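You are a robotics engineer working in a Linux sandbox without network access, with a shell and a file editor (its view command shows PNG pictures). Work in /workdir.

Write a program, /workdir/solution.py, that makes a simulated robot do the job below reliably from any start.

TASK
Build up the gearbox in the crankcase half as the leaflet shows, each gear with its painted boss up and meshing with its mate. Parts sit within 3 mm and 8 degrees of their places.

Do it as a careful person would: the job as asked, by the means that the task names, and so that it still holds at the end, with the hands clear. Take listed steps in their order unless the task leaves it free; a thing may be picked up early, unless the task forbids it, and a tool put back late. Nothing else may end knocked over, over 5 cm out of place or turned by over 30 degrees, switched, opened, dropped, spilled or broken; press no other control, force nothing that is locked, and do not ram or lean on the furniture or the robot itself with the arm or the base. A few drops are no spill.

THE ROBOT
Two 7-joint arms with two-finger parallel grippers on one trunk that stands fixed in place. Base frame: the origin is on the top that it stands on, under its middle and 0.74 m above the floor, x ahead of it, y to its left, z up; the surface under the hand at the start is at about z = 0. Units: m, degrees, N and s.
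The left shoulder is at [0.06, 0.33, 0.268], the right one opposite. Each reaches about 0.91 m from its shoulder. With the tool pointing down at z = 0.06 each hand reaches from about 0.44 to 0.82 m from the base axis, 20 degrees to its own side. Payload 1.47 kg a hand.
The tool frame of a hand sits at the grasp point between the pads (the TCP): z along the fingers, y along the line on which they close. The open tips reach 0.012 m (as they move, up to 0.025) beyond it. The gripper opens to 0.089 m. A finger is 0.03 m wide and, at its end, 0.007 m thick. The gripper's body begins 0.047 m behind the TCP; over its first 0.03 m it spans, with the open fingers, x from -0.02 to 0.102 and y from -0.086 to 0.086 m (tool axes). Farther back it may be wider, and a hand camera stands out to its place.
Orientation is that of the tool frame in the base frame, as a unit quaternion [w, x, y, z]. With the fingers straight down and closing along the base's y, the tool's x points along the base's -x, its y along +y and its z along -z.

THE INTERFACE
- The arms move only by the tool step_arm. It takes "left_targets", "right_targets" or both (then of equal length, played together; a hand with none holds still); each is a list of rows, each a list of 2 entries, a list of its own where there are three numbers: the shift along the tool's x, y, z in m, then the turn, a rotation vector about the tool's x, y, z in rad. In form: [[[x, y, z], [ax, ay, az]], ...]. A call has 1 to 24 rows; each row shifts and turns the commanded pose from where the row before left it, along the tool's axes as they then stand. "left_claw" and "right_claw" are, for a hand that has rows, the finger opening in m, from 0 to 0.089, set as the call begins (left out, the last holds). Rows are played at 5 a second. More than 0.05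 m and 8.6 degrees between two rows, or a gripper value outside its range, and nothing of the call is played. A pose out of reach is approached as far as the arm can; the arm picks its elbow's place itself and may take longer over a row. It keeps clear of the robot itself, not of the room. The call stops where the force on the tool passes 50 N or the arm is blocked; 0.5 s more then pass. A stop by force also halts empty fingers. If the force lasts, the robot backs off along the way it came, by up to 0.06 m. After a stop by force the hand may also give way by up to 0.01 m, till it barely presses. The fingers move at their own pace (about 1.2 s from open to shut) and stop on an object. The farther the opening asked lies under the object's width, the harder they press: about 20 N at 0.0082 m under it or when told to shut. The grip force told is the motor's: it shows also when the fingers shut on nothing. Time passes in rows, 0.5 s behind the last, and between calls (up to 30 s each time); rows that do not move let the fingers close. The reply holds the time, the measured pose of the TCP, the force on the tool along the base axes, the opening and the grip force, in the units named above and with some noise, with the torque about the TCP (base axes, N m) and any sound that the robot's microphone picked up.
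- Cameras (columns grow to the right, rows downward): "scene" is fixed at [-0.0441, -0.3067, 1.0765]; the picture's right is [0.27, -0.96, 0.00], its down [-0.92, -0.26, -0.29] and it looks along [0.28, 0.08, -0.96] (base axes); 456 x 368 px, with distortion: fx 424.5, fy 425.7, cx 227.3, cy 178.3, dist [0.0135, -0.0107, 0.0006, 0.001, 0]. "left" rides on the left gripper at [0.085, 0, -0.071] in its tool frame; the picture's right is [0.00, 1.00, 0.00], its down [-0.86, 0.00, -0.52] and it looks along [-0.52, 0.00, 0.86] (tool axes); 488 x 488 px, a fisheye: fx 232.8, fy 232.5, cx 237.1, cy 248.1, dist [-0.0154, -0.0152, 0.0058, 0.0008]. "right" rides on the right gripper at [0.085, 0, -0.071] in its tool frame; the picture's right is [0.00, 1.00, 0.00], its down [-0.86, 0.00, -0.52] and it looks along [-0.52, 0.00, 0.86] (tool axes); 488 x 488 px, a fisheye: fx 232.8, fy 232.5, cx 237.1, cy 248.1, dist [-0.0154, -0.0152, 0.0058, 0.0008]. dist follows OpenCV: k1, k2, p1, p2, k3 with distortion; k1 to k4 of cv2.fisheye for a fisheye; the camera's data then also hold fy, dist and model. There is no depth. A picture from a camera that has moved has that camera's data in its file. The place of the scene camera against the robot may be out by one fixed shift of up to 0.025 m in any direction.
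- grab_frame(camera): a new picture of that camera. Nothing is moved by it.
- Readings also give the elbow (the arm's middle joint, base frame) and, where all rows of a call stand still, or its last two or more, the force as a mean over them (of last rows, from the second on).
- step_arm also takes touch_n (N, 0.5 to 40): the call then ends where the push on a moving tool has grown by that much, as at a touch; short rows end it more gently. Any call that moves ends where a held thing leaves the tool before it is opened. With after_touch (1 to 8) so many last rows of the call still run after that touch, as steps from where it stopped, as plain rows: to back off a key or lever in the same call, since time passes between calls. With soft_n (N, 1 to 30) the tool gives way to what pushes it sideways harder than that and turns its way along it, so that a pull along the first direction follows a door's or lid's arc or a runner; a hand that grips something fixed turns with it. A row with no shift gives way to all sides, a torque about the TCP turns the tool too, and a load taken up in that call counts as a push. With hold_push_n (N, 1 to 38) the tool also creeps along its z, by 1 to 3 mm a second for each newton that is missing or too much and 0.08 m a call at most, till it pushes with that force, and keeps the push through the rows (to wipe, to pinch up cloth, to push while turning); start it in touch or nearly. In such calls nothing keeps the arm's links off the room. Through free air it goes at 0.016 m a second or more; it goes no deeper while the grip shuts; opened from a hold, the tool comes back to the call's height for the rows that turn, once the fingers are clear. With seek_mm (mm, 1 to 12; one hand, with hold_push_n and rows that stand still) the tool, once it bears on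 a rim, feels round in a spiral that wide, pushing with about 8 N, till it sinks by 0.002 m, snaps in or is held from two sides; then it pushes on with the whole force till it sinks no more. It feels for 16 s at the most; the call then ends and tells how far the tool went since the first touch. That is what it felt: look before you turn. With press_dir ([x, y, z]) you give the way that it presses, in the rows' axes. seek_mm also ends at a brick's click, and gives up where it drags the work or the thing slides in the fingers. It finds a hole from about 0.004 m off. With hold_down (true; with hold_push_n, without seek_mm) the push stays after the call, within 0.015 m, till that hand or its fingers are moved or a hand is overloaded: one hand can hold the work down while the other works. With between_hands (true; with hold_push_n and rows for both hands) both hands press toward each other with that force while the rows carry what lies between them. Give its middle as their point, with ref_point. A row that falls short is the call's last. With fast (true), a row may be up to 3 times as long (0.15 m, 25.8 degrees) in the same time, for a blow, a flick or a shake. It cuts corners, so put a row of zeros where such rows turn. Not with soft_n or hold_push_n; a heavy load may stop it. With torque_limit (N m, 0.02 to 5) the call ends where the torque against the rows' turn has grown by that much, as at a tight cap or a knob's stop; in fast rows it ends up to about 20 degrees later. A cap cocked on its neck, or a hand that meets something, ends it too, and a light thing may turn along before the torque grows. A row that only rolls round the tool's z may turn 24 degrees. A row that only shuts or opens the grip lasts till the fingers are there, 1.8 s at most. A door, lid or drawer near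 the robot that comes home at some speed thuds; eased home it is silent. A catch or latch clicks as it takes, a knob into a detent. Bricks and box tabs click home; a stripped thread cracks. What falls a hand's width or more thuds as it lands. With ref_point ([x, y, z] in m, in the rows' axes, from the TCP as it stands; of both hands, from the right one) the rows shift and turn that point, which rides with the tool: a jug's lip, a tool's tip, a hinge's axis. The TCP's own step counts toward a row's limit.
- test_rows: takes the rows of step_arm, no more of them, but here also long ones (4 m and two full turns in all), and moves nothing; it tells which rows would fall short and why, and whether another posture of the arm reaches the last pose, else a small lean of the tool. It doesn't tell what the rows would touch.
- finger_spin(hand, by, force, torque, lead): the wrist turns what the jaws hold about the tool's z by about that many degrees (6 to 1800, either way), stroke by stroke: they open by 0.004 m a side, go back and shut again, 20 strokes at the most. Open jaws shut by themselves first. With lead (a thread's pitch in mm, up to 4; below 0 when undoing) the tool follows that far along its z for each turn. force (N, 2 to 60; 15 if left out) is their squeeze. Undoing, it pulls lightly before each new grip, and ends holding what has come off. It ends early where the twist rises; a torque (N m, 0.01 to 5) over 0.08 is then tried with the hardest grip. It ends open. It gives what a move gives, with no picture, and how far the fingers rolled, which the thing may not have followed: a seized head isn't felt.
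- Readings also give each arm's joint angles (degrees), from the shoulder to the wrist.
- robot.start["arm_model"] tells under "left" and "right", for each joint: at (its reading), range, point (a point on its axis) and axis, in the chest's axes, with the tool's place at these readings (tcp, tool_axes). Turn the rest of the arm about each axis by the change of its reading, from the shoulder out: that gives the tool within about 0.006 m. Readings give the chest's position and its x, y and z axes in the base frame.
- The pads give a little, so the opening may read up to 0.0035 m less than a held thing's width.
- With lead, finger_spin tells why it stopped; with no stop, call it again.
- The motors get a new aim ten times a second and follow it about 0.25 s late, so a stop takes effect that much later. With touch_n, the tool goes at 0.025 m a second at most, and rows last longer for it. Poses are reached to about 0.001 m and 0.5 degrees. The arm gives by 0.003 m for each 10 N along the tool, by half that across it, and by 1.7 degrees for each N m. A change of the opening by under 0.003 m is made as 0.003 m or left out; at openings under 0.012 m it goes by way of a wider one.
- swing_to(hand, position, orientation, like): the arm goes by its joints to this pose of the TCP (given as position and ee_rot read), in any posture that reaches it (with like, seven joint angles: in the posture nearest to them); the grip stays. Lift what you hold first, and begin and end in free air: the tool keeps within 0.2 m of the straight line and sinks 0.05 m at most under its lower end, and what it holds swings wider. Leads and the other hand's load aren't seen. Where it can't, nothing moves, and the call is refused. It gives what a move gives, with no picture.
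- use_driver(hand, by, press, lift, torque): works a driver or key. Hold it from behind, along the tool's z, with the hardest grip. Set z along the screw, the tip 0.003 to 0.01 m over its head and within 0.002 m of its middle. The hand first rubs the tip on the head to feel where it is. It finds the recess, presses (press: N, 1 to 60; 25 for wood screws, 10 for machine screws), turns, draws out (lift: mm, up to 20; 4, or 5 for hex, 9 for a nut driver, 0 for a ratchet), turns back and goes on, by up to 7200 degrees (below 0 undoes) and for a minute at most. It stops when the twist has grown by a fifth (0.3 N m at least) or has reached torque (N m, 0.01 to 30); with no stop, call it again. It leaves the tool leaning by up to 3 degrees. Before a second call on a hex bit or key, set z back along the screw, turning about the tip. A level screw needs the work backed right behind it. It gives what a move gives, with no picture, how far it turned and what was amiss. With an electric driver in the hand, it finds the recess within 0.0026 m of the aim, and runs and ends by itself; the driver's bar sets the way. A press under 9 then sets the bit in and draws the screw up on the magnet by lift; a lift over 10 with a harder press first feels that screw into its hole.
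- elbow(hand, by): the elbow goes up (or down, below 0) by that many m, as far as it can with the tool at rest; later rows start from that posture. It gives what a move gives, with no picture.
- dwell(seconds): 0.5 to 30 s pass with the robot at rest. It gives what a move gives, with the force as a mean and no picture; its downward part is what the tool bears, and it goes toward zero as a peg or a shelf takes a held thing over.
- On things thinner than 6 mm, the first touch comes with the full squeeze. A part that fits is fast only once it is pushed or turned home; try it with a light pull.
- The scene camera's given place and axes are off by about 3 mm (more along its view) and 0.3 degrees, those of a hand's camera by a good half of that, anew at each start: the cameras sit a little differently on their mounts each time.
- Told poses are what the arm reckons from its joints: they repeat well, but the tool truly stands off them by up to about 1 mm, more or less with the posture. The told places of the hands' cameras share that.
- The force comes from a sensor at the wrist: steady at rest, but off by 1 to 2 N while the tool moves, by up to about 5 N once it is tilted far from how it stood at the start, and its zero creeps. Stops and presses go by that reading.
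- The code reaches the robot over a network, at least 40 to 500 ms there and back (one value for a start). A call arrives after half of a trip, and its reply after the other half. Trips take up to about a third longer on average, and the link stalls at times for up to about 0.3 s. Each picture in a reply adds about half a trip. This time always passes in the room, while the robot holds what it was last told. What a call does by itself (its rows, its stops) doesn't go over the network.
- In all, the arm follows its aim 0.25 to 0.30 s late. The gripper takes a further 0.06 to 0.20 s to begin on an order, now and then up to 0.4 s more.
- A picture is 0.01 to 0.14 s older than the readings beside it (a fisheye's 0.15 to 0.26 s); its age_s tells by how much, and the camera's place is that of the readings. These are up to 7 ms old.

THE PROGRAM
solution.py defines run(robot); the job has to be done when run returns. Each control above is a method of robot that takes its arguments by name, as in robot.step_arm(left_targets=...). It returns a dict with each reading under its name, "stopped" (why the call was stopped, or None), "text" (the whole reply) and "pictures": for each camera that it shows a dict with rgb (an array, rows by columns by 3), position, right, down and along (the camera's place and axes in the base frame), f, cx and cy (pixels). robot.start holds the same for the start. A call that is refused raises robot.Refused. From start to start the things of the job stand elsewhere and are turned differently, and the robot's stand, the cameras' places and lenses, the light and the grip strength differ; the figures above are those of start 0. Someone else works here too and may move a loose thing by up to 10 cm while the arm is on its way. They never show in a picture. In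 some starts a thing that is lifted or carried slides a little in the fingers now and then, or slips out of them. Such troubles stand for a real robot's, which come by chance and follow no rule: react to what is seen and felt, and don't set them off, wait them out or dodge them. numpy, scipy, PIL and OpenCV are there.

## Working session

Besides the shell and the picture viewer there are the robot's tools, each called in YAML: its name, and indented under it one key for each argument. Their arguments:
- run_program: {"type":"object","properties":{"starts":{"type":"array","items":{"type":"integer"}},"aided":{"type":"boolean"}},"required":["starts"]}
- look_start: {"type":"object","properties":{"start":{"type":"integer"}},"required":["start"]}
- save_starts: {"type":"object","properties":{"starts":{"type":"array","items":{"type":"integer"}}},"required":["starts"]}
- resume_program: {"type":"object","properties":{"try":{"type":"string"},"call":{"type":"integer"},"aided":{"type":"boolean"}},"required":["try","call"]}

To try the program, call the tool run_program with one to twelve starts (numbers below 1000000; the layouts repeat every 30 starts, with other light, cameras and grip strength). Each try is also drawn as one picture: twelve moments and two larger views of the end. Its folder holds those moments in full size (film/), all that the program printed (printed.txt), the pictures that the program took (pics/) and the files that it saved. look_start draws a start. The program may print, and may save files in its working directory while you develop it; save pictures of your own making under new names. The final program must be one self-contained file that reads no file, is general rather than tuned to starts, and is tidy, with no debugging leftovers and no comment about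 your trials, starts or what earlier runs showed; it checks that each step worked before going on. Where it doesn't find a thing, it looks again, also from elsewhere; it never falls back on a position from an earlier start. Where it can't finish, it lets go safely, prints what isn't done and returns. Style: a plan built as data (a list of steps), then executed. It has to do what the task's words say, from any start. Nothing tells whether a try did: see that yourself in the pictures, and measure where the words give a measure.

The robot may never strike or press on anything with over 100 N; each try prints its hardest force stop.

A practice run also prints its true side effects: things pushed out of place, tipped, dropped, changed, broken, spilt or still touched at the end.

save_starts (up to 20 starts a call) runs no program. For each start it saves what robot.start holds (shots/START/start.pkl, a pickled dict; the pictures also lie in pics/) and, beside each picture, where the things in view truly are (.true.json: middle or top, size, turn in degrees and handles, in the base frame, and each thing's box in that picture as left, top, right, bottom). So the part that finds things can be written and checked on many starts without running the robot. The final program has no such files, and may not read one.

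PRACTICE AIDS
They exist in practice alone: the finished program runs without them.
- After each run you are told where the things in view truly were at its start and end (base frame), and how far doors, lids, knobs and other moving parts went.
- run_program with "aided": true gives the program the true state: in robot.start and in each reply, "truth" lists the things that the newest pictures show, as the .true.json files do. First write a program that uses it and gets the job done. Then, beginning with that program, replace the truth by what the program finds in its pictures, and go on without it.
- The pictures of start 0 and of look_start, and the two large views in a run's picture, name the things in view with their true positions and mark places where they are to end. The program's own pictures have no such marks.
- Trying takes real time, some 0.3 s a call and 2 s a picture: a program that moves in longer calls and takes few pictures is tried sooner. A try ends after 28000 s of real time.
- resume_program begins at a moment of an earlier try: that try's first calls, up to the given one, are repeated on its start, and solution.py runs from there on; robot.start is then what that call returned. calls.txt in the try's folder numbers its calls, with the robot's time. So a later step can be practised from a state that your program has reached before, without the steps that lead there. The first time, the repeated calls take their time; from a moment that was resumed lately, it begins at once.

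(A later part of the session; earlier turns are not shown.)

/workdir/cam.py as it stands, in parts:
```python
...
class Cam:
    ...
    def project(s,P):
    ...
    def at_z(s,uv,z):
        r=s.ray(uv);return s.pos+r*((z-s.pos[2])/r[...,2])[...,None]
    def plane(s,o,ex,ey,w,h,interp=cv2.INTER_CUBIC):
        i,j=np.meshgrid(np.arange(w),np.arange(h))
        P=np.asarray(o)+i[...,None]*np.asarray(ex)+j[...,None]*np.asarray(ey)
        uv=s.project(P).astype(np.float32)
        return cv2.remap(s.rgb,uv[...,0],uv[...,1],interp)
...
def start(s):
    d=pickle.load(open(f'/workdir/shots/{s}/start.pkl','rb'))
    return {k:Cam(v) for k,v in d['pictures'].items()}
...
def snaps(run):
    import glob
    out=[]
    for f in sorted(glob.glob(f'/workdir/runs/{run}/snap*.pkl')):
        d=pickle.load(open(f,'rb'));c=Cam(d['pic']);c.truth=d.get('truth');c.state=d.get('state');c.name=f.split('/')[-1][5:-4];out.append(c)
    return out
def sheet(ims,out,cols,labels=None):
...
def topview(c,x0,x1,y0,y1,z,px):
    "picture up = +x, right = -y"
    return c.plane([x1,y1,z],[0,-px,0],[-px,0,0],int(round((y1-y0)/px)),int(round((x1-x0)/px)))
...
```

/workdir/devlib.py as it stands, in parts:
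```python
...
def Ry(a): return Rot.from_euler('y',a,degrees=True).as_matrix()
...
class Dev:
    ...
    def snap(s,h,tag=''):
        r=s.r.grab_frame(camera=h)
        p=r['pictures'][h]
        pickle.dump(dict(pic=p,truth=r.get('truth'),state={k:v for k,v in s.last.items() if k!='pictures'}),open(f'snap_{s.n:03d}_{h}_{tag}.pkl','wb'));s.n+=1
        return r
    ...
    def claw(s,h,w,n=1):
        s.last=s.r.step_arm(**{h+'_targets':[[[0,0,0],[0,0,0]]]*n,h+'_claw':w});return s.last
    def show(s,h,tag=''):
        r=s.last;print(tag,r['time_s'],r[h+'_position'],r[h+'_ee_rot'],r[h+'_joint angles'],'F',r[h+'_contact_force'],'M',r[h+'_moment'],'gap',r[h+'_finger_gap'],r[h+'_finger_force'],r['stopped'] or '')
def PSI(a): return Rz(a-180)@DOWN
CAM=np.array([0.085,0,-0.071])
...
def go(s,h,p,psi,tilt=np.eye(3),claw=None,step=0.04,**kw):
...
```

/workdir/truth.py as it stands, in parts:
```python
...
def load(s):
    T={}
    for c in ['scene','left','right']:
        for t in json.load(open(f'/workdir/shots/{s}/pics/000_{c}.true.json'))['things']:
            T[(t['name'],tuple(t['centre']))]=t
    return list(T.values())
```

View /workdir/v/a.png

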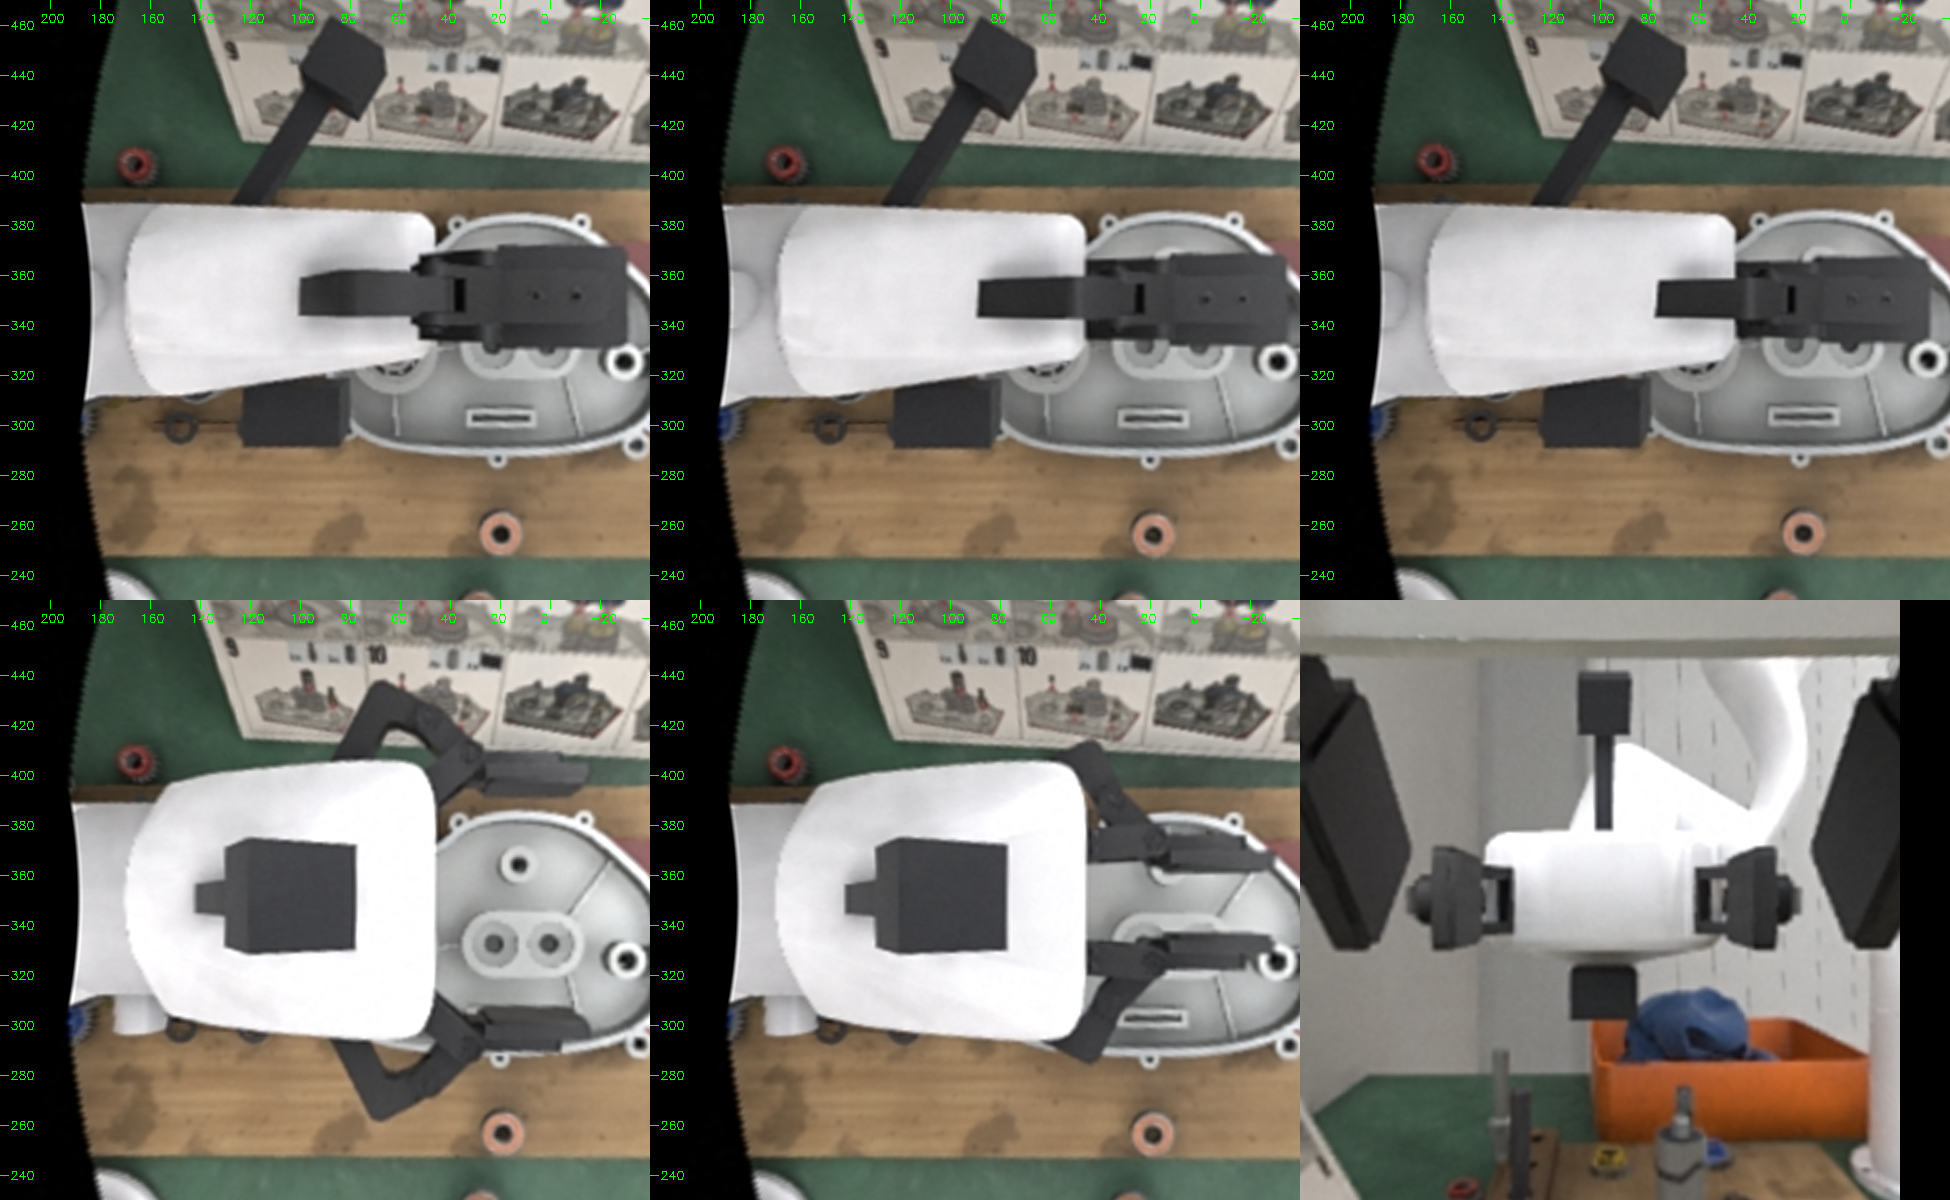

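```bash
cd /workdir
python3 - <<'E'
from cam import *
from scipy.spatial.transform import Rotation as Rot
np.set_printoptions(precision=1,suppress=True,linewidth=200)
ims=[]
for s in range(30):
    d=pickle.load(open(f'shots/{s}/start.pkl','rb'))
    out=[]
    for h in ('left','right'):
        q=d[h+'_ee_rot'];R=Rot.from_quat([*q[1:],q[0]]).as_matrix();c=Cam(d['pictures'][h])
        Rm=R.T@c.R
        N=np.array([[0,1,0],[-.856,0,-.517],[-.517,0,.856]]).T
        out.append(f"{1000*R.T@(c.pos-d[h+'_position'])} {np.degrees(Rot.from_matrix(N.T@Rm).as_rotvec())} f {c.fx} {c.cx} {c.cy} {c.rgb.shape[:2]}")
        if s<12 and h=='left':
            ims.append(c.plane(np.array(d[h+'_position'])+R@[0.015,-0.07,0.025],R@[0,.0003,0],R@[0,0,-.0003],466,200))
    if s<14: print(s,*out)
sheet(ims,'a',2)
E
```

```text
0 [ 84.8  -1.1 -70.2] [-0. -0. -0.] f 232.8 237.1 248.1 (488, 488) [ 83.8   1.  -70.4] [-0.  -0.1  0. ] f 232.8 237.1 248.1 (488, 488)
1 [ 85.5   0.8 -70.4] [0.  0.1 0. ] f 232.8 237.1 248.1 (488, 488) [ 85.8  -1.1 -70.6] [0.  0.  0.1] f 232.8 237.1 248.1 (488, 488)
2 [ 85.9   0.4 -70.7] [-0.   0.   0.1] f 232.8 237.1 248.1 (488, 488) [ 85.1  -0.8 -70.6] [-0.   0.   0.1] f 232.8 237.1 248.1 (488, 488)
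3 [ 84.2   0.9 -70.6] [-0.  -0.1  0.1] f 232.8 237.1 248.1 (488, 488) [ 86.6   0.3 -70.3] [-0.  0.  0.] f 232.8 237.1 248.1 (488, 488)
4 [ 86.    0.4 -70.2] [-0.1 -0.   0.1] f 232.8 237.1 248.1 (488, 488) [ 85.3  -1.2 -70.5] [-0.1 -0.   0.1] f 232.8 237.1 248.1 (488, 488)
5 [ 85.4   1.4 -70.6] [ 0.  0. -0.] f 232.8 237.1 248.1 (488, 488) [ 86.2  -0.9 -70.3] [ 0.  0. -0.] f 232.8 237.1 248.1 (488, 488)
6 [ 83.8  -0.8 -70.2] [-0.  -0.   0.1] f 232.8 237.1 248.1 (488, 488) [ 84.9   1.7 -70.5] [-0.1 -0.   0. ] f 232.8 237.1 248.1 (488, 488)
7 [ 84.5  -1.2 -70.5] [ 0.  -0.1 -0. ] f 232.8 237.1 248.1 (488, 488) [ 84.1   1.2 -70.1] [ 0.  -0.1  0. ] f 232.8 237.1 248.1 (488, 488)
8 [ 85.    1.1 -70.3] [-0.  -0.1  0. ] f 232.8 237.1 248.1 (488, 488) [ 86.6  -1.  -70.4] [ 0.  -0.   0.1] f 232.8 237.1 248.1 (488, 488)
9 [ 84.1   0.5 -70.5] [ 0.1 -0.   0.1] f 232.8 237.1 248.1 (488, 488) [ 86.1   0.8 -70.3] [ 0. -0.  0.] f 232.8 237.1 248.1 (488, 488)
10 [ 85.5   0.3 -70.3] [ 0.   0.1 -0.1] f 232.8 237.1 248.1 (488, 488) [ 85.4  -1.  -70.3] [ 0.1  0.  -0.1] f 232.8 237.1 248.1 (488, 488)
11 [ 85.6   0.6 -70.3] [-0.  -0.  -0.1] f 232.8 237.1 248.1 (488, 488) [ 85.2  -1.  -70.9] [ 0. -0. -0.] f 232.8 237.1 248.1 (488, 488)
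12 [ 86.4   0.4 -70.8] [ 0.   0.1 -0.1] f 232.8 237.1 248.1 (488, 488) [ 85.1  -1.6 -70.5] [-0.   0.  -0.1] f 232.8 237.1 248.1 (488, 488)
13 [ 85.9   0.4 -70.5] [ 0.  -0.1 -0.1] f 232.8 237.1 248.1 (488, 488) [ 85.2  -1.3 -70.6] [ 0.1  0.  -0.1] f 232.8 237.1 248.1 (488, 488)
```

View /workdir/v/a.png

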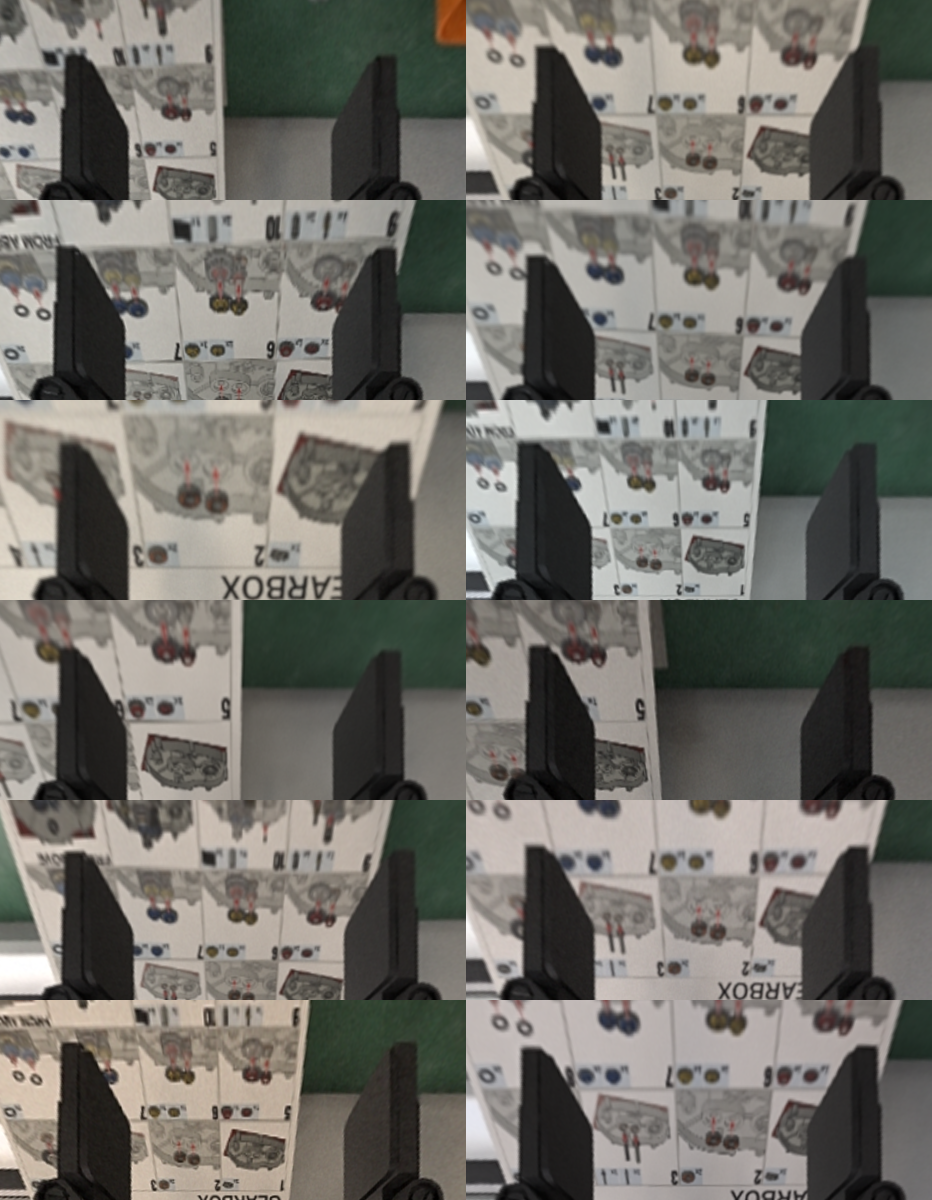

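```bash
cd /workdir; python3 - <<'E'
from cam import *
from scipy.spatial.transform import Rotation as Rot
np.set_printoptions(precision=2,suppress=True,linewidth=200)
for run in ('008_start3','006_start3'):
  for c in snaps(run)[:16]:
    h=c.name.split('_')[1];d=c.state
    q=d[h+'_ee_rot'];R=Rot.from_quat([*q[1:],q[0]]).as_matrix()
    N=np.array([[0,1,0],[-.856,0,-.517],[-.517,0,.856]]).T
    e=1000*(c.pos-d[h+'_position']-R@[.085,0,-.0705])
    print(c.name,'tool',R.T@e,'base',e,np.degrees(Rot.from_matrix(N.T@R.T@c.R).as_rotvec()))
import glob
print(pickle.load(open(sorted(glob.glob('runs/008_start3/snap*'))[0],'rb'))['pic'].keys())
E
```

```text
000_left_case-150 tool [-1.05  0.49 -0.38] base [0.67 0.95 0.37] [ 0.08 -0.04  0.08]
001_left_case-90 tool [-1.   -0.74  0.26] base [ 0.74  1.   -0.26] [-0.    0.   -0.01]
002_left_case-30 tool [ 0.44 -1.08  0.07] base [ 0.92  0.71 -0.06] [-0.01 -0.    0.09]
003_left_case30 tool [ 0.85 -0.54  0.37] base [ 0.47  0.89 -0.37] [-0.04  0.01  0.08]
004_left_case80 tool [0.95 0.66 0.05] base [ 0.81  0.82 -0.05] [-0.01 -0.1  -0.02]
005_left_case80 tool [ 0.81  0.48 -0.05] base [0.61 0.72 0.05] [-0.01 -0.1   0.01]
006_left_case-10 tool [ 0.67 -0.74  0.28] base [ 0.79  0.62 -0.28] [-0.04 -0.03  0.13]
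007_left_case-100 tool [-0.98 -0.47  0.16] base [ 0.64  0.88 -0.17] [-0.03  0.    0.18]
008_right_case150 tool [ 1.3  -0.34  0.15] base [-1.3   0.35 -0.15] [ 0.08 -0.12  0.13]
009_right_case90 tool [ 0.6  -1.4  -0.04] base [-1.4   0.6   0.04] [-0.03 -0.06  0.12]
010_right_case30 tool [-1.03 -0.85  0.05] base [-1.32  0.23 -0.05] [-0.05 -0.03  0.06]
011_right_case-30 tool [-1.22  0.3   0.01] base [-1.21  0.35 -0.01] [-0.1  -0.01  0.09]
012_right_case-80 tool [-0.57  1.47  0.46] base [-1.55  0.31 -0.46] [-0.01 -0.09  0.15]
013_right_case-80 tool [-0.03  1.22  0.22] base [-1.2  -0.18 -0.22] [-0.09 -0.    0.12]
014_right_case10 tool [-1.34 -0.76  0.02] base [-1.46  0.52 -0.02] [ 0.07 -0.05  0.01]
015_right_case100 tool [ 0.66 -1.47  0.07] base [-1.56  0.4  -0.07] [-0.03  0.    0.06]
000_left_ tool [-0.68  0.68 -0.09] base [ 0.68  0.68 -0.09] [0.07 0.02 0.22]
001_left_ tool [-0.7  0.6  0. ] base [0.7 0.6 0. ] [-0.04 -0.02  0.06]
002_left_ tool [-0.6  0.8  0. ] base [0.6 0.8 0. ] [-0.04 -0.03  0.05]
003_left_ tool [-0.8  1.   0.1] base [ 0.8  1.  -0.1] [-0.03 -0.01  0.04]
004_left_ tool [-0.52  1.1   0.04] base [ 0.52  1.1  -0.04] [-0.03 -0.02  0.13]
005_left_ tool [-0.71  1.17  0.19] base [ 0.7   1.18 -0.2 ] [ 0.01 -0.1   0.11]
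006_left_ tool [-0.57  0.59  0.01] base [ 0.57  0.59 -0.01] [-0.01 -0.07  0.06]
007_left_ tool [-0.9   0.63 -0.  ] base [ 0.9   0.63 -0.  ] [ 0.05 -0.03  0.15]
008_left_ tool [-0.58  0.66  0.21] base [ 0.58  0.67 -0.21] [-0.08 -0.05  0.04]
009_left_ tool [-0.9   0.96 -0.2 ] base [0.9  0.96 0.2 ] [ 0.02 -0.06  0.04]
010_left_ tool [-0.7   0.96  0.1 ] base [ 0.7   0.96 -0.1 ] [ 0.   -0.05  0.04]
011_left_ tool [-0.84  0.72  0.24] base [ 0.84  0.72 -0.23] [ 0.07 -0.02  0.03]
012_left_ tool [-0.55  0.62 -0.33] base [0.56 0.62 0.33] [-0.01 -0.04 -0.01]
013_left_ tool [-1.02  0.91  0.5 ] base [ 1.02  0.92 -0.49] [-0.04 -0.17  0.12]
014_left_ tool [-0.62  1.07  0.14] base [ 0.62  1.07 -0.14] [ 0.03 -0.07  0.11]
015_right_ tool [ 1.24  0.21 -0.03] base [-1.25  0.2   0.03] [ 0.02 -0.    0.12]
dict_keys(['position', 'right', 'down', 'along', 'f', 'cx', 'cy', 'fy', 'dist', 'model', 'age_s', 'rgb'])
```

```bash
cd /workdir
cat > ba.py <<'E'
from cam import *
from scipy.spatial.transform import Rotation as Rot
from scipy.optimize import least_squares
import copy
np.set_printoptions(precision=2,suppress=True,linewidth=200)
def mounted(c,m):
    d=copy.copy(c);d.pos=c.pos+c.R@m[:3];d.R=c.R@Rot.from_rotvec(m[3:6]).as_matrix();return d
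def visible(c,uv):
    ok=(np.hypot(uv[:,0]-c.cx,uv[:,1]-c.cy)<240)&(uv[:,0]>6)&(uv[:,0]<481)&(uv[:,1]>6)&(uv[:,1]<375)
    return ok
def search(c,P,T,k,pol=None):
    if not hasattr(c,'f32'): c.f32=cv2.GaussianBlur(c.rgb.astype(np.float32),(0,0),0.6)
    uv=c.project(P);t=c.project(P+1e-4*T)-uv;t/=np.linalg.norm(t,axis=1,keepdims=True)+1e-12
    n=np.stack([t[:,1],-t[:,0]],1)
    s=np.arange(-k-.5,k+.51,.25)
    prof=0
    for a in (-1,0,1):
        q=(uv[:,None]+a*t[:,None]+s[None,:,None]*n[:,None]).astype(np.float32)
        prof=prof+cv2.remap(c.f32,q[...,0],q[...,1],cv2.INTER_CUBIC)/3
    g=prof[:,4:]-prof[:,:-4];s=s[2:-2]
    m=np.linalg.norm(g,axis=2)/1.73 if pol is None else np.where(pol[:,None]==0,np.linalg.norm(g,axis=2)/1.73,np.maximum(g.mean(2)*pol[:,None],0))
    peak=np.zeros_like(m,bool);peak[:,1:-1]=(m[:,1:-1]>=m[:,:-2])&(m[:,1:-1]>m[:,2:])
    i=np.argmax(m*peak*np.exp(-.5*(s/k)**2),1);r=np.arange(len(i));ok=peak[r,i];i=np.clip(i,1,len(s)-2)
    a,b,cc=m[r,i-1],m[r,i],m[r,i+1]
    off=s[i]+.25*np.clip(.5*(a-cc)/(a-2*b+cc-1e-9),-1,1)
    w=np.clip((b-2)/8,0,1)*ok*visible(c,uv)
    return uv+off[:,None]*n,n,w
def circle(x,y,z,r,a0=0,a1=360,n=None):
    n=n or int(max(12,r*2500*(a1-a0)/360*1.2))
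    a=np.radians(a0+(a1-a0)*(np.arange(n)+.5)/n)
    return np.stack([x+r*np.cos(a),y+r*np.sin(a),z+0*a],1),np.stack([-np.sin(a),np.cos(a),0*a],1)
def line(p,q,n=8):
    p=np.array(p);q=np.array(q);s=(np.arange(n)+.5)/n
    return p+s[:,None]*(q-p),np.tile((q-p)/np.linalg.norm(q-p),(n,1))
def overlay(c,P,x0,x1,y0,y1,z,px):
    im=topview(c,x0,x1,y0,y1,z,px).copy();Q=c.at_z(c.project(P),z)
    for q in Q: cv2.circle(im,(int(round((y1-q[1])/px)),int(round((x1-q[0])/px))),1,(255,0,0),-1)
    return im
E
cat > ba1.py <<'E'
from ba import *
C=snaps('008_start3')[:16]+snaps('006_start3')[:8]
# name: x,y,z,radii  (polarity: top face brighter)
F={'drum':[380.4,-22.5,55.5,14,6.5],'kick':[308.4,-104.5,55,14,7.5],'near':[245.6,-112.1,57.5,10.5,5.3],'far':[396.1,83.8,57.5,10.5,5.3],
 'main':[321,-4.3,52,17.8],'lay':[321,-46.3,52,17.8],'mainhole':[321,-4.3,44,7.8],'layhole':[321,-46.3,44,7.8],'crank':[316.7,72.7,44.5,35],
 'b1':[413,23,57.5,7,3],'b2':[415,-71,57.5,7,3],'b3':[357,-133,57.5,7,3],'b4':[262,-125.5,57.5,7,3],'b5':[235.5,-7.5,57.5,7,3],'b6':[256.5,105,57.5,7,3],'b7':[332.5,128.5,57.5,7,3],
 'slot':[264.8,-11,48.4,7.3,27.5,3,22.8],'twin':[321,-25.3,52,25.5,21]}
names=list(F);x0=np.concatenate([F[k] for k in names])/1000;idx=np.cumsum([0]+[len(F[k]) for k in names]);nf=len(x0)
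def model(x):
    Ps=[];Ts=[];pol=[]
    def add(pt,s): Ps.append(pt[0]);Ts.append(pt[1]);pol.append(np.full(len(pt[0]),s))
    for j,k in enumerate(names):
        v=x[idx[j]:idx[j+1]];v0=x0[idx[j]:idx[j+1]]
        if k=='slot':
            for a,b,s in ((v[3],v[4],1),(v[5],v[6],-1)):
                c=[[v[0]+a*i,v[1]+b*jj,v[2]] for i,jj in ((1,1),(-1,1),(-1,-1),(1,-1))]
                for m in range(4): add(line(c[m],c[(m+1)%4],14 if m%2 else 3),s)
        elif k=='twin':
            add(circle(v[0],v[1]+v[4],v[2],v[3],0,180,30),1);add(circle(v[0],v[1]-v[4],v[2],v[3],180,360,30),1)
            add(line([v[0]+v[3],v[1]-v[4],v[2]],[v[0]+v[3],v[1]+v[4],v[2]],14),1);add(line([v[0]-v[3],v[1]+v[4],v[2]],[v[0]-v[3],v[1]-v[4],v[2]],14),1)
        else:
            for m,r in enumerate(v[3:]):
                s=1 if (m==0 and k not in('main','lay','mainhole','layhole')) else -1
                n=int(max(12,v0[3+m]*3000))
                if s==1 and (k[0]=='b' or k in('near','far')):
                    a=np.degrees(np.arctan2(v0[1]+0.0,(v0[0]-.322)*2));add(circle(*v[:3],r,a-80,a+80,n//2),s)
                else: add(circle(*v[:3],r,n=n),s)
    return np.vstack(Ps),np.vstack(Ts),np.concatenate(pol)
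x=np.concatenate([x0,np.zeros(12+3*len(C)+3)])
def cams(x):
    out=[]
    for i,c in enumerate(C):
        r='right' in c.name
        d=mounted(c,x[nf+6*r:nf+6*r+6]);d.pos=d.pos+x[nf+15+3*i:nf+18+3*i]+r*x[nf+12:nf+15];out.append(d)
    return out
for it,k in enumerate((5,4,3,2,2,1.5,1.5)):
    P,T,pol=model(x);M=[search(c,P,T,k,pol*SG) for c in cams(x)] if (SG:=1) else 0
    def res(x):
        P,_,_=model(x)
        return np.concatenate([((c.project(P)-m[0])*m[1]).sum(1) for c,m in zip(cams(x),M)])
    W=np.concatenate([m[2] for m in M]);r=res(x)
    J=np.stack([(res(x+1e-5*e)-r)/1e-5 for e in np.eye(len(x))],1)
    sig=np.concatenate([np.full(nf,.01),np.tile([.002]*3+[.004]*3,2),[.002]*3,np.full(3*len(C),.0003)])
    xp=np.concatenate([x0,np.zeros(len(x)-nf)]);dx=np.zeros(len(x))
    for _ in range(4):
        w=W/(1+((r+J@dx)/(k/4))**2)
        dx=np.linalg.solve(J.T@(J*w[:,None])+np.diag(1/sig**2),-J.T@(w*r)-(x-xp)/sig**2)
    x+=dx;r=res(x);print(it,W.mean(),np.median(np.abs(r[W>.5])))
for j,k in enumerate(names): print(k,x[idx[j]:idx[j+1]]*1000)
print(x[nf:nf+15]*1000);print((x[nf+15:]*1000).reshape(-1,3).T)
P,_,_=model(x);cs=cams(x)
sheet([overlay(cs[i],P,.22,.43,-.15,.15,.055,.00033) for i in (1,6,10,15)],'a',2)
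E
time python3 ba1.py
```

```text
0 0.7867016876875984 0.23321752765222994
1 0.8967086039136778 0.15298795411728902
2 0.8986334414485552 0.15194427247418113
3 0.8979385858253041 0.14877693631557778
4 0.8980137931087206 0.14934485006850018
5 0.8967047739519691 0.14915582763778912
6 0.8968723263551898 0.14840394113698097
drum [379.73 -20.43  55.47  13.96   6.36]
kick [ 307.72 -102.43   55.54   13.98    7.31]
near [ 245.36 -110.7    58.15   10.54    5.23]
far [393.94  85.43  57.9   10.77   5.11]
main [319.74  -2.18  55.6   17.63]
lay [319.72 -44.19  55.6   17.64]
mainhole [319.72  -2.23  49.81   7.43]
layhole [319.72 -44.24  49.86   7.43]
crank [315.69  73.74  47.46  34.01]
b1 [411.26  25.17  57.75   7.01   2.4 ]
b2 [413.2  -68.76  57.79   6.94   2.41]
b3 [ 356.28 -131.25   57.88    6.88    2.42]
b4 [ 261.64 -123.88   57.94    6.88    2.36]
b5 [234.24  -5.69  57.79   6.9    2.37]
b6 [255.23 107.18  57.69   6.89   2.42]
b7 [331.34 130.14  57.74   7.04   2.48]
slot [263.69  -9.21  49.81   7.14  27.11   2.65  22.29]
twin [319.72 -23.24  55.8   25.06  20.91]
[ 2.01 -0.21  0.08  4.38 -0.71 -2.72 -1.54 -0.06 -0.26 -0.22  3.55 -1.16  2.13  0.72  0.15]
[[ 0.17 -0.15 -0.17  0.03  0.11  0.1   0.    0.01  0.18  0.04 -0.04  0.03 -0.03  0.    0.11 -0.24  0.11 -0.05 -0.   -0.15 -0.11 -0.09  0.1   0.06]
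 [ 0.22  0.08  0.01 -0.12  0.08  0.11  0.15 -0.2   0.01 -0.08  0.09 -0.06 -0.07  0.12 -0.07  0.09  0.06  0.04 -0.04 -0.21 -0.21 -0.25  0.05  0.18]
 [ 0.04  0.3   0.13  0.09  0.08 -0.05 -0.01 -0.08  0.14  0.01 -0.02 -0.09  0.08  0.03 -0.02 -0.12  0.01 -0.12 -0.22 -0.04 -0.07  0.08 -0.19  0.02]]
real	0m5.382s
user	0m6.513s
sys	0m0.271s
```

View /workdir/v/a.png

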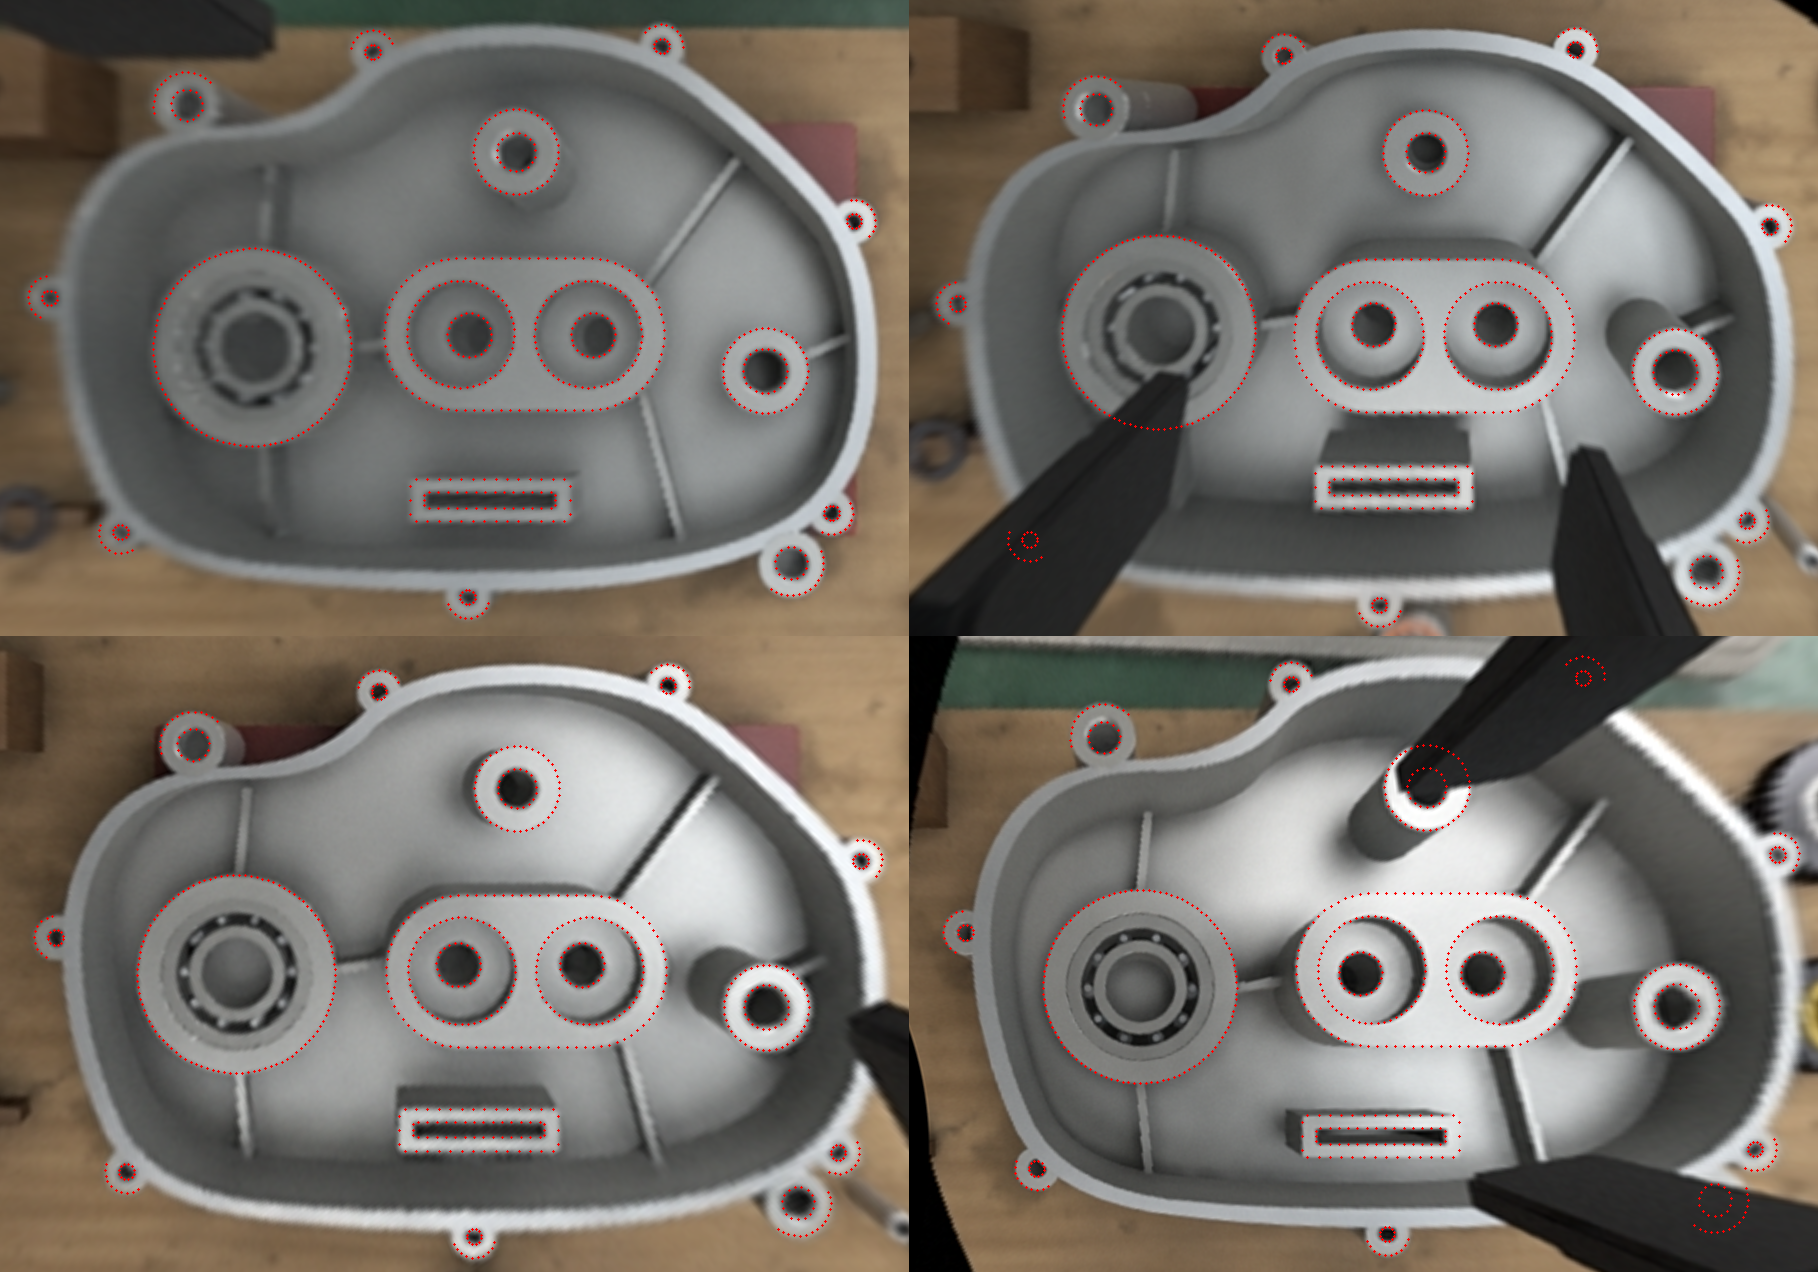

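```bash
cd /workdir
cat devlib.py > solution.py; cat >> solution.py <<'E'
def run(robot):
    d=Dev(robot)
    d.go('right',[0.38,-0.42,0.3],90)
    def look(h,target,psi,dist,zc,lean=0,tag=''):
        T=Ry(-lean);R=PSI(psi)@T
        cam=np.array([target[0]+dist*np.cos(np.radians(psi)),target[1]+dist*np.sin(np.radians(psi)),zc])
        p=cam-R@CAM
        d.go(h,[p[0],p[1],0.25],psi,T)
        d.go(h,p,psi,T);d.claw(h,0.089);d.show(h,tag);d.snap(h,tag)
        d.go(h,[p[0],p[1],0.25],psi,T)
    look('left',[0.298,0.208],-130,0.14,0.11,30,'drum')
    look('left',[0.285,0.283],-140,0.15,0.16,20,'kick')
    look('left',[0.446,0.349],50,0.13,0.10,30,'MS')
    look('left',[0.446,0.349],0,0.13,0.10,30,'MS')
    look('left',[0.248,0.19],-100,0.085,0.215,0,'washer')
    look('right',[0.308,-0.23],-90,0.12,0.13,10,'yL')
    look('right',[0.398,-0.23],-60,0.085,0.115,0,'wL')
    look('right',[0.193,-0.23],0,0.11,0.12,10,'str')
    look('right',[0.162,-0.014],-60,0.11,0.09,20,'brg')
    # repeatability
    d.go('right',[0.3,-0.3,0.2],0);d.show('right')
    for i in range(4): d.claw('right',0.089);d.show('right','zero')
    for i in range(6):
        d.last=robot.step_arm(right_targets=[[[0.0003,0,0],[0,0,0]]]);d.show('right','x+.3')
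    for i in range(6):
        d.last=robot.step_arm(right_targets=[[[0,0,0.01],[0,0,0]]]);d.show('right','z+10')
    for i in range(3):
        d.last=robot.dwell(seconds=0.5);d.show('right','dwell')
E
sed -i 's/T=Ry(-lean)/T=Ry(-lean)/' solution.py; python3 - <<'E'
import sys;sys.path.insert(0,'/workdir')
from devlib import *
R=PSI(0)@Ry(-30);print(R[:,2],R@[-.52,0,.86],R@CAM)
E
```

```text
[-5.00000000e-01 -6.12323400e-17 -8.66025404e-01] [-8.80333210e-01 -1.07809725e-16 -4.84781847e-01] [1.09112159e-01 1.33623857e-17 1.89878037e-02]
```

run_program:
  starts: [3]
  aided: true

```text
start 3: the program ran to its end; ended at 102 s after 67 calls; force stops 0; side effects: none; picture: runs/009_start3/film.png
truly, at the start (base frame, m): shaft bearing middle [0.09, 0.003, 0.006], turned -155.0 degrees; shaft bearing middle [0.162, -0.014, 0.018], turned 85.0 degrees; main shaft middle [0.446, 0.349, 0.064], turned 27.0 degrees; lay shaft middle [0.411, 0.235, 0.065], turned -90.0 degrees; white marked lay gear middle [0.398, -0.23, 0.02], turned -90.0 degrees; red marked main gear middle [0.467, 0.292, 0.008], turned -89.0 degrees; red marked lay gear middle [0.443, -0.323, 0.02], turned 117.0 degrees; yellow marked main gear middle [0.345, 0.327, 0.02], turned -27.0 degrees; yellow marked lay gear middle [0.308, -0.23, 0.02], turned -90.0 degrees; blue marked main gear middle [0.254, 0.347, 0.02], turned -107.0 degrees; blue marked lay gear middle [0.288, -0.348, 0.02], turned 76.0 degrees; thrust washer middle [0.248, 0.19, 0.021], turned -90.0 degrees; thrust washer middle [0.248, 0.25, 0.021], turned -90.0 degrees; shift drum middle [0.298, 0.208, 0.058], turned 36.0 degrees; kick start spindle middle [0.285, 0.283, 0.056], turned -21.0 degrees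; oil strainer middle [0.193, -0.23, 0.029], turned -90.0 degrees
truly, at the end (base frame, m): shaft bearing middle [0.09, 0.003, 0.006], turned -155.0 degrees; shaft bearing middle [0.162, -0.014, 0.018], turned 85.0 degrees; lay shaft middle [0.411, 0.235, 0.065], turned -90.0 degrees; white marked lay gear middle [0.398, -0.23, 0.02], turned -90.0 degrees; red marked main gear middle [0.467, 0.292, 0.008], turned -89.0 degrees; red marked lay gear middle [0.443, -0.323, 0.02], turned 117.0 degrees; yellow marked main gear middle [0.345, 0.327, 0.02], turned -27.0 degrees; yellow marked lay gear middle [0.308, -0.23, 0.02], turned -90.0 degrees; blue marked main gear middle [0.254, 0.347, 0.02], turned -107.0 degrees; blue marked lay gear middle [0.288, -0.348, 0.02], turned 76.0 degrees; thrust washer middle [0.248, 0.19, 0.021], turned -90.0 degrees; thrust washer middle [0.248, 0.25, 0.021], turned -90.0 degrees; shift drum middle [0.298, 0.208, 0.058], turned 36.0 degrees; kick start spindle middle [0.285, 0.283, 0.056], turned -21.0 degrees; oil strainer middle [0.193, -0.23, 0.029], turned -90.0 degrees; hollow dowel middle [0.214, -0.173, 0.022], turned -111.0 degrees
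] F [0.3, 0.4, 0.3] M [-0.06, 0.05, 0.01] gap 0.0887 0.1 
x+.3 86.9 [0.3007, -0.2995, 0.2006] [0.001, 1.0, 0.0, -0.001] [14.2, -47.5, -6.1, 159.4, -5.0, 68.0, 11.9] F [0.3, 0.5, 0.4] M [-0.07, 0.05, 0.01] gap 0.0887 0.1 
x+.3 88.0 [0.3015, -0.2991, 0.2006] [0.001, 1.0, 0.0, -0.001] [14.2, -47.2, -6.1, 159.3, -4.9, 67.9, 11.9] F [0.3, 0.6, 0.2] M [-0.09, 0.04, 0.01] gap 0.0887 0.0 
x+.3 89.0 [0.3016, -0.2991, 0.2006] [0.001, 1.0, 0.0, -0.001] [14.2, -47.2, -6.1, 159.3, -4.9, 67.9, 11.9] F [0.2, 0.7, 0.3] M [-0.1, 0.04, 0.0] gap 0.0887 0.0 
x+.3 90.0 [0.3016, -0.2991, 0.2006] [0.001, 1.0, 0.0, -0.001] [14.2, -47.2, -6.1, 159.3, -4.9, 67.9, 11.9] F [0.3, 0.5, 0.4] M [-0.07, 0.05, 0.0] gap 0.0887 0.1 
x+.3 91.1 [0.3016, -0.2991, 0.2006] [0.001, 1.0, 0.0, -0.001] [14.2, -47.2, -6.1, 159.3, -4.9, 67.9, 11.9] F [0.2, 0.6, 0.3] M [-0.08, 0.02, 0.0] gap 0.0887 0.0 
x+.3 92.2 [0.3026, -0.2987, 0.2005] [0.001, 1.0, 0.0, -0.001] [14.3, -46.9, -6.1, 159.2, -4.9, 67.7, 12.0] F [0.1, 0.3, 0.3] M [-0.05, 0.02, 0.0] gap 0.0887 0.0 
z+10 93.2 [0.3024, -0.2998, 0.1906] [0.001, 1.0, 0.0, -0.001] [14.1, -46.4, -6.3, 160.6, -5.1, 65.9, 11.8] F [0.3, 0.3, 0.3] M [-0.05, 0.05, 0.01] gap 0.0887 0.1 
z+10 94.3 [0.3025, -0.2996, 0.1813] [0.001, 1.0, 0.0, -0.001] [14.0, -45.8, -6.4, 161.8, -5.2, 64.0, 11.8] F [0.2, 0.3, 0.6] M [-0.04, 0.02, 0.01] gap 0.0887 0.1 
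z+10 95.3 [0.3023, -0.2995, 0.1703] [0.001, 1.0, 0.0, -0.002] [13.9, -44.9, -6.5, 163.2, -5.3, 61.8, 11.8] F [0.1, 0.3, 0.2] M [-0.03, 0.01, 0.01] gap 0.0887 0.0 
z+10 96.4 [0.3022, -0.2999, 0.161] [0.001, 1.0, 0.0, -0.001] [13.8, -44.3, -6.7, 164.5, -5.5, 59.8, 11.8] F [0.2, 0.6, 0.3] M [-0.11, 0.02, 0.0] gap 0.0887 0.0 
z+10 97.4 [0.3025, -0.2997, 0.1509] [0.001, 1.0, 0.0, -0.001] [13.7, -43.1, -6.8, 165.6, -5.6, 57.5, 11.8] F [0.2, 0.3, 0.4] M [-0.05, 0.02, 0.02] gap 0.0887 0.1 
z+10 98.4 [0.3025, -0.2995, 0.1406] [0.001, 1.0, 0.0, -0.001] [13.6, -42.0, -6.9, 166.9, -5.7, 55.2, 11.8] F [0.3, 0.3, 0.4] M [-0.04, 0.04, 0.01] gap 0.0887 0.1 
dwell 99.7 [0.3025, -0.2994, 0.1407] [0.001, 1.0, 0.0, -0.001] [13.6, -42.0, -6.9, 166.9, -5.7, 55.2, 11.8] F [0.1, 0.3, 0.4] M [-0.05, 0.01, 0.01] gap 0.0887 0.1 
dwell 101.0 [0.3025, -0.2994, 0.1407] [0.001, 1.0, 0.0, -0.001] [13.6, -42.0, -6.9, 166.9, -5.7, 55.2, 11.8] F [0.1, 0.3, 0.3] M [-0.04, 0.02, 0.01] gap 0.0887 0.1 
dwell 102.2 [0.3025, -0.2994, 0.1407] [0.001, 1.0, 0.0, -0.001] [13.6, -42.0, -6.9, 166.9, -5.7, 55.2, 11.8] F [0.1, 0.4, 0.5] M [-0.06, 0.02, 0.0] gap 0.0887 0.1
```

```bash
cd /workdir; head -14 runs/009_start3/printed.txt | cut -c1-120; cat > d3.py <<'E'
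from ba import *
MT={'left':np.array([2.01,-.21,.08,4.38,-.71,-2.72])/1000,'right':np.array([-1.54,-.06,-.26,-.22,3.55,-1.16])/1000}
B={'left':np.array([.7,.85,-.3])/1000,'right':np.array([-1.35,.35,-.3])/1000}
def cal(c):
    h='right' if 'right' in c.name else 'left'
    d=mounted(c,MT[h]);d.pos=d.pos-B[h];return d
def side(c,x,y,z0,z1,half=0.03,px=0.0002):
    v=np.array([x,y,0])-c.pos;v[2]=0;v/=np.linalg.norm(v);e=np.array([v[1],-v[0],0])
    im=c.plane(np.array([x,y,z1])-e*half,e*px,[0,0,-px],int(2*half/px),int((z1-z0)/px)).astype(np.float32)
    im=(255*(im/np.percentile(im,99.5)).clip(0,1)**.7).astype(np.uint8)
    for z in np.arange(np.ceil(z0/.01)*.01,z1,.01):
        r=int(round((z1-z)/px));cv2.line(im,(0,r),(10,r),(0,255,0));cv2.putText(im,f'{z*1000:.0f}',(10,r+4),0,0.4,(0,255,0))
    for u in np.arange(-half,half,.005):
        r=int(round((u+half)/px));cv2.line(im,(r,0),(r,8 if abs(u)>1e-6 else 16),(0,255,0))
    return im
E
python3 - <<'E'
from d3 import *
C=[cal(c) for c in snaps('009_start3')]
ims=[side(C[0],.298,.208,0,.13),side(C[1],.285,.283,0,.13),side(C[2],.446,.349,0,.13),side(C[3],.446,.349,0,.13),side(C[3],.411,.235,0,.13),side(C[0],.285,.283,0,.13)]
ims2=[topview(C[4],.22,.28,.16,.22,.022,.0002),side(C[5],.308,-.23,0,.05),side(C[6],.398,-.23,0,.05),side(C[7],.193,-.23,0,.06),side(C[8],.162,-.014,0,.05),topview(C[8],.132,.192,-.044,.016,.023,.0002)]
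sheet([np.vstack([a,b]) for a,b in zip(ims,ims2)],'a',6)
E
```

```text
drum 8.6 [0.2769, 0.1837, 0.0914] [0.233, -0.408, 0.876, 0.109] [17.0, -27.4, 40.6, 166.2, -16.9, 43.6, -63.8] F [1.3, -
kick 14.8 [0.2493, 0.2542, 0.1232] [0.162, -0.339, 0.925, 0.061] [32.2, -62.3, 13.1, 180.8, -9.5, 57.5, -96.2] F [0.7, -
MS 26.7 [0.4594, 0.3646, 0.0808] [0.112, 0.876, 0.405, -0.235] [-21.4, 18.3, 7.6, 119.7, 16.3, 67.8, 26.4] F [-1.1, 1.3,
MS 34.2 [0.4668, 0.349, 0.0812] [0.001, 0.966, 0.0, -0.259] [-16.5, 24.3, 15.9, 110.6, -6.7, 76.2, 3.0] F [-0.2, 0.6, 0.
washer 43.2 [0.2476, 0.1906, 0.1446] [0.001, -0.645, 0.764, -0.002] [19.8, -47.6, 18.1, 167.9, 15.4, 59.0, -75.5] F [-0.
yL 53.7 [0.3078, -0.2538, 0.0756] [-0.061, 0.705, -0.704, -0.062] [6.1, -27.0, 7.2, 171.2, 22.7, 35.6, 83.9] F [0.3, 0.6
wL 60.8 [0.3981, -0.2305, 0.0447] [0.0, 0.865, -0.501, 0.002] [5.9, -0.3, 10.6, 153.3, -0.3, 26.8, 76.9] F [0.2, 0.4, 0.
str 68.7 [0.2068, -0.2304, 0.0647] [0.002, 0.996, -0.001, -0.088] [28.1, -38.5, 1.7, 178.0, 7.7, 49.7, 24.0] F [-0.6, -0
brg 76.5 [0.1661, -0.0188, 0.0532] [-0.088, 0.853, -0.491, -0.151] [22.5, -12.0, 48.4, 161.7, 64.6, 26.6, 72.2] F [0.1, 
 81.7 [0.3004, -0.2997, 0.2009] [-0.002, 1.0, 0.0, -0.002] [14.2, -47.6, -6.4, 159.4, -4.8, 68.2, 11.7] F [0.4, 0.5, 0.4
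zero 82.7 [0.3007, -0.2994, 0.2006] [0.001, 1.0, 0.0, -0.001] [14.2, -47.5, -6.1, 159.4, -5.0, 68.0, 11.9] F [0.3, 0.5, 
zero 83.8 [0.3007, -0.2994, 0.2006] [0.001, 1.0, 0.0, -0.001] [14.2, -47.5, -6.1, 159.4, -5.0, 68.0, 11.9] F [0.4, 0.5, 
zero 84.9 [0.3007, -0.2994, 0.2006] [0.001, 1.0, 0.0, -0.001] [14.2, -47.5, -6.1, 159.4, -5.0, 68.0, 11.9] F [0.4, 0.5, 
zero 85.9 [0.3007, -0.2994, 0.2006] [0.001, 1.0, 0.0, -0.001] [14.2, -47.5, -6.1, 159.4, -5.0, 68.0, 11.9] F [0.3, 0.4, 
```

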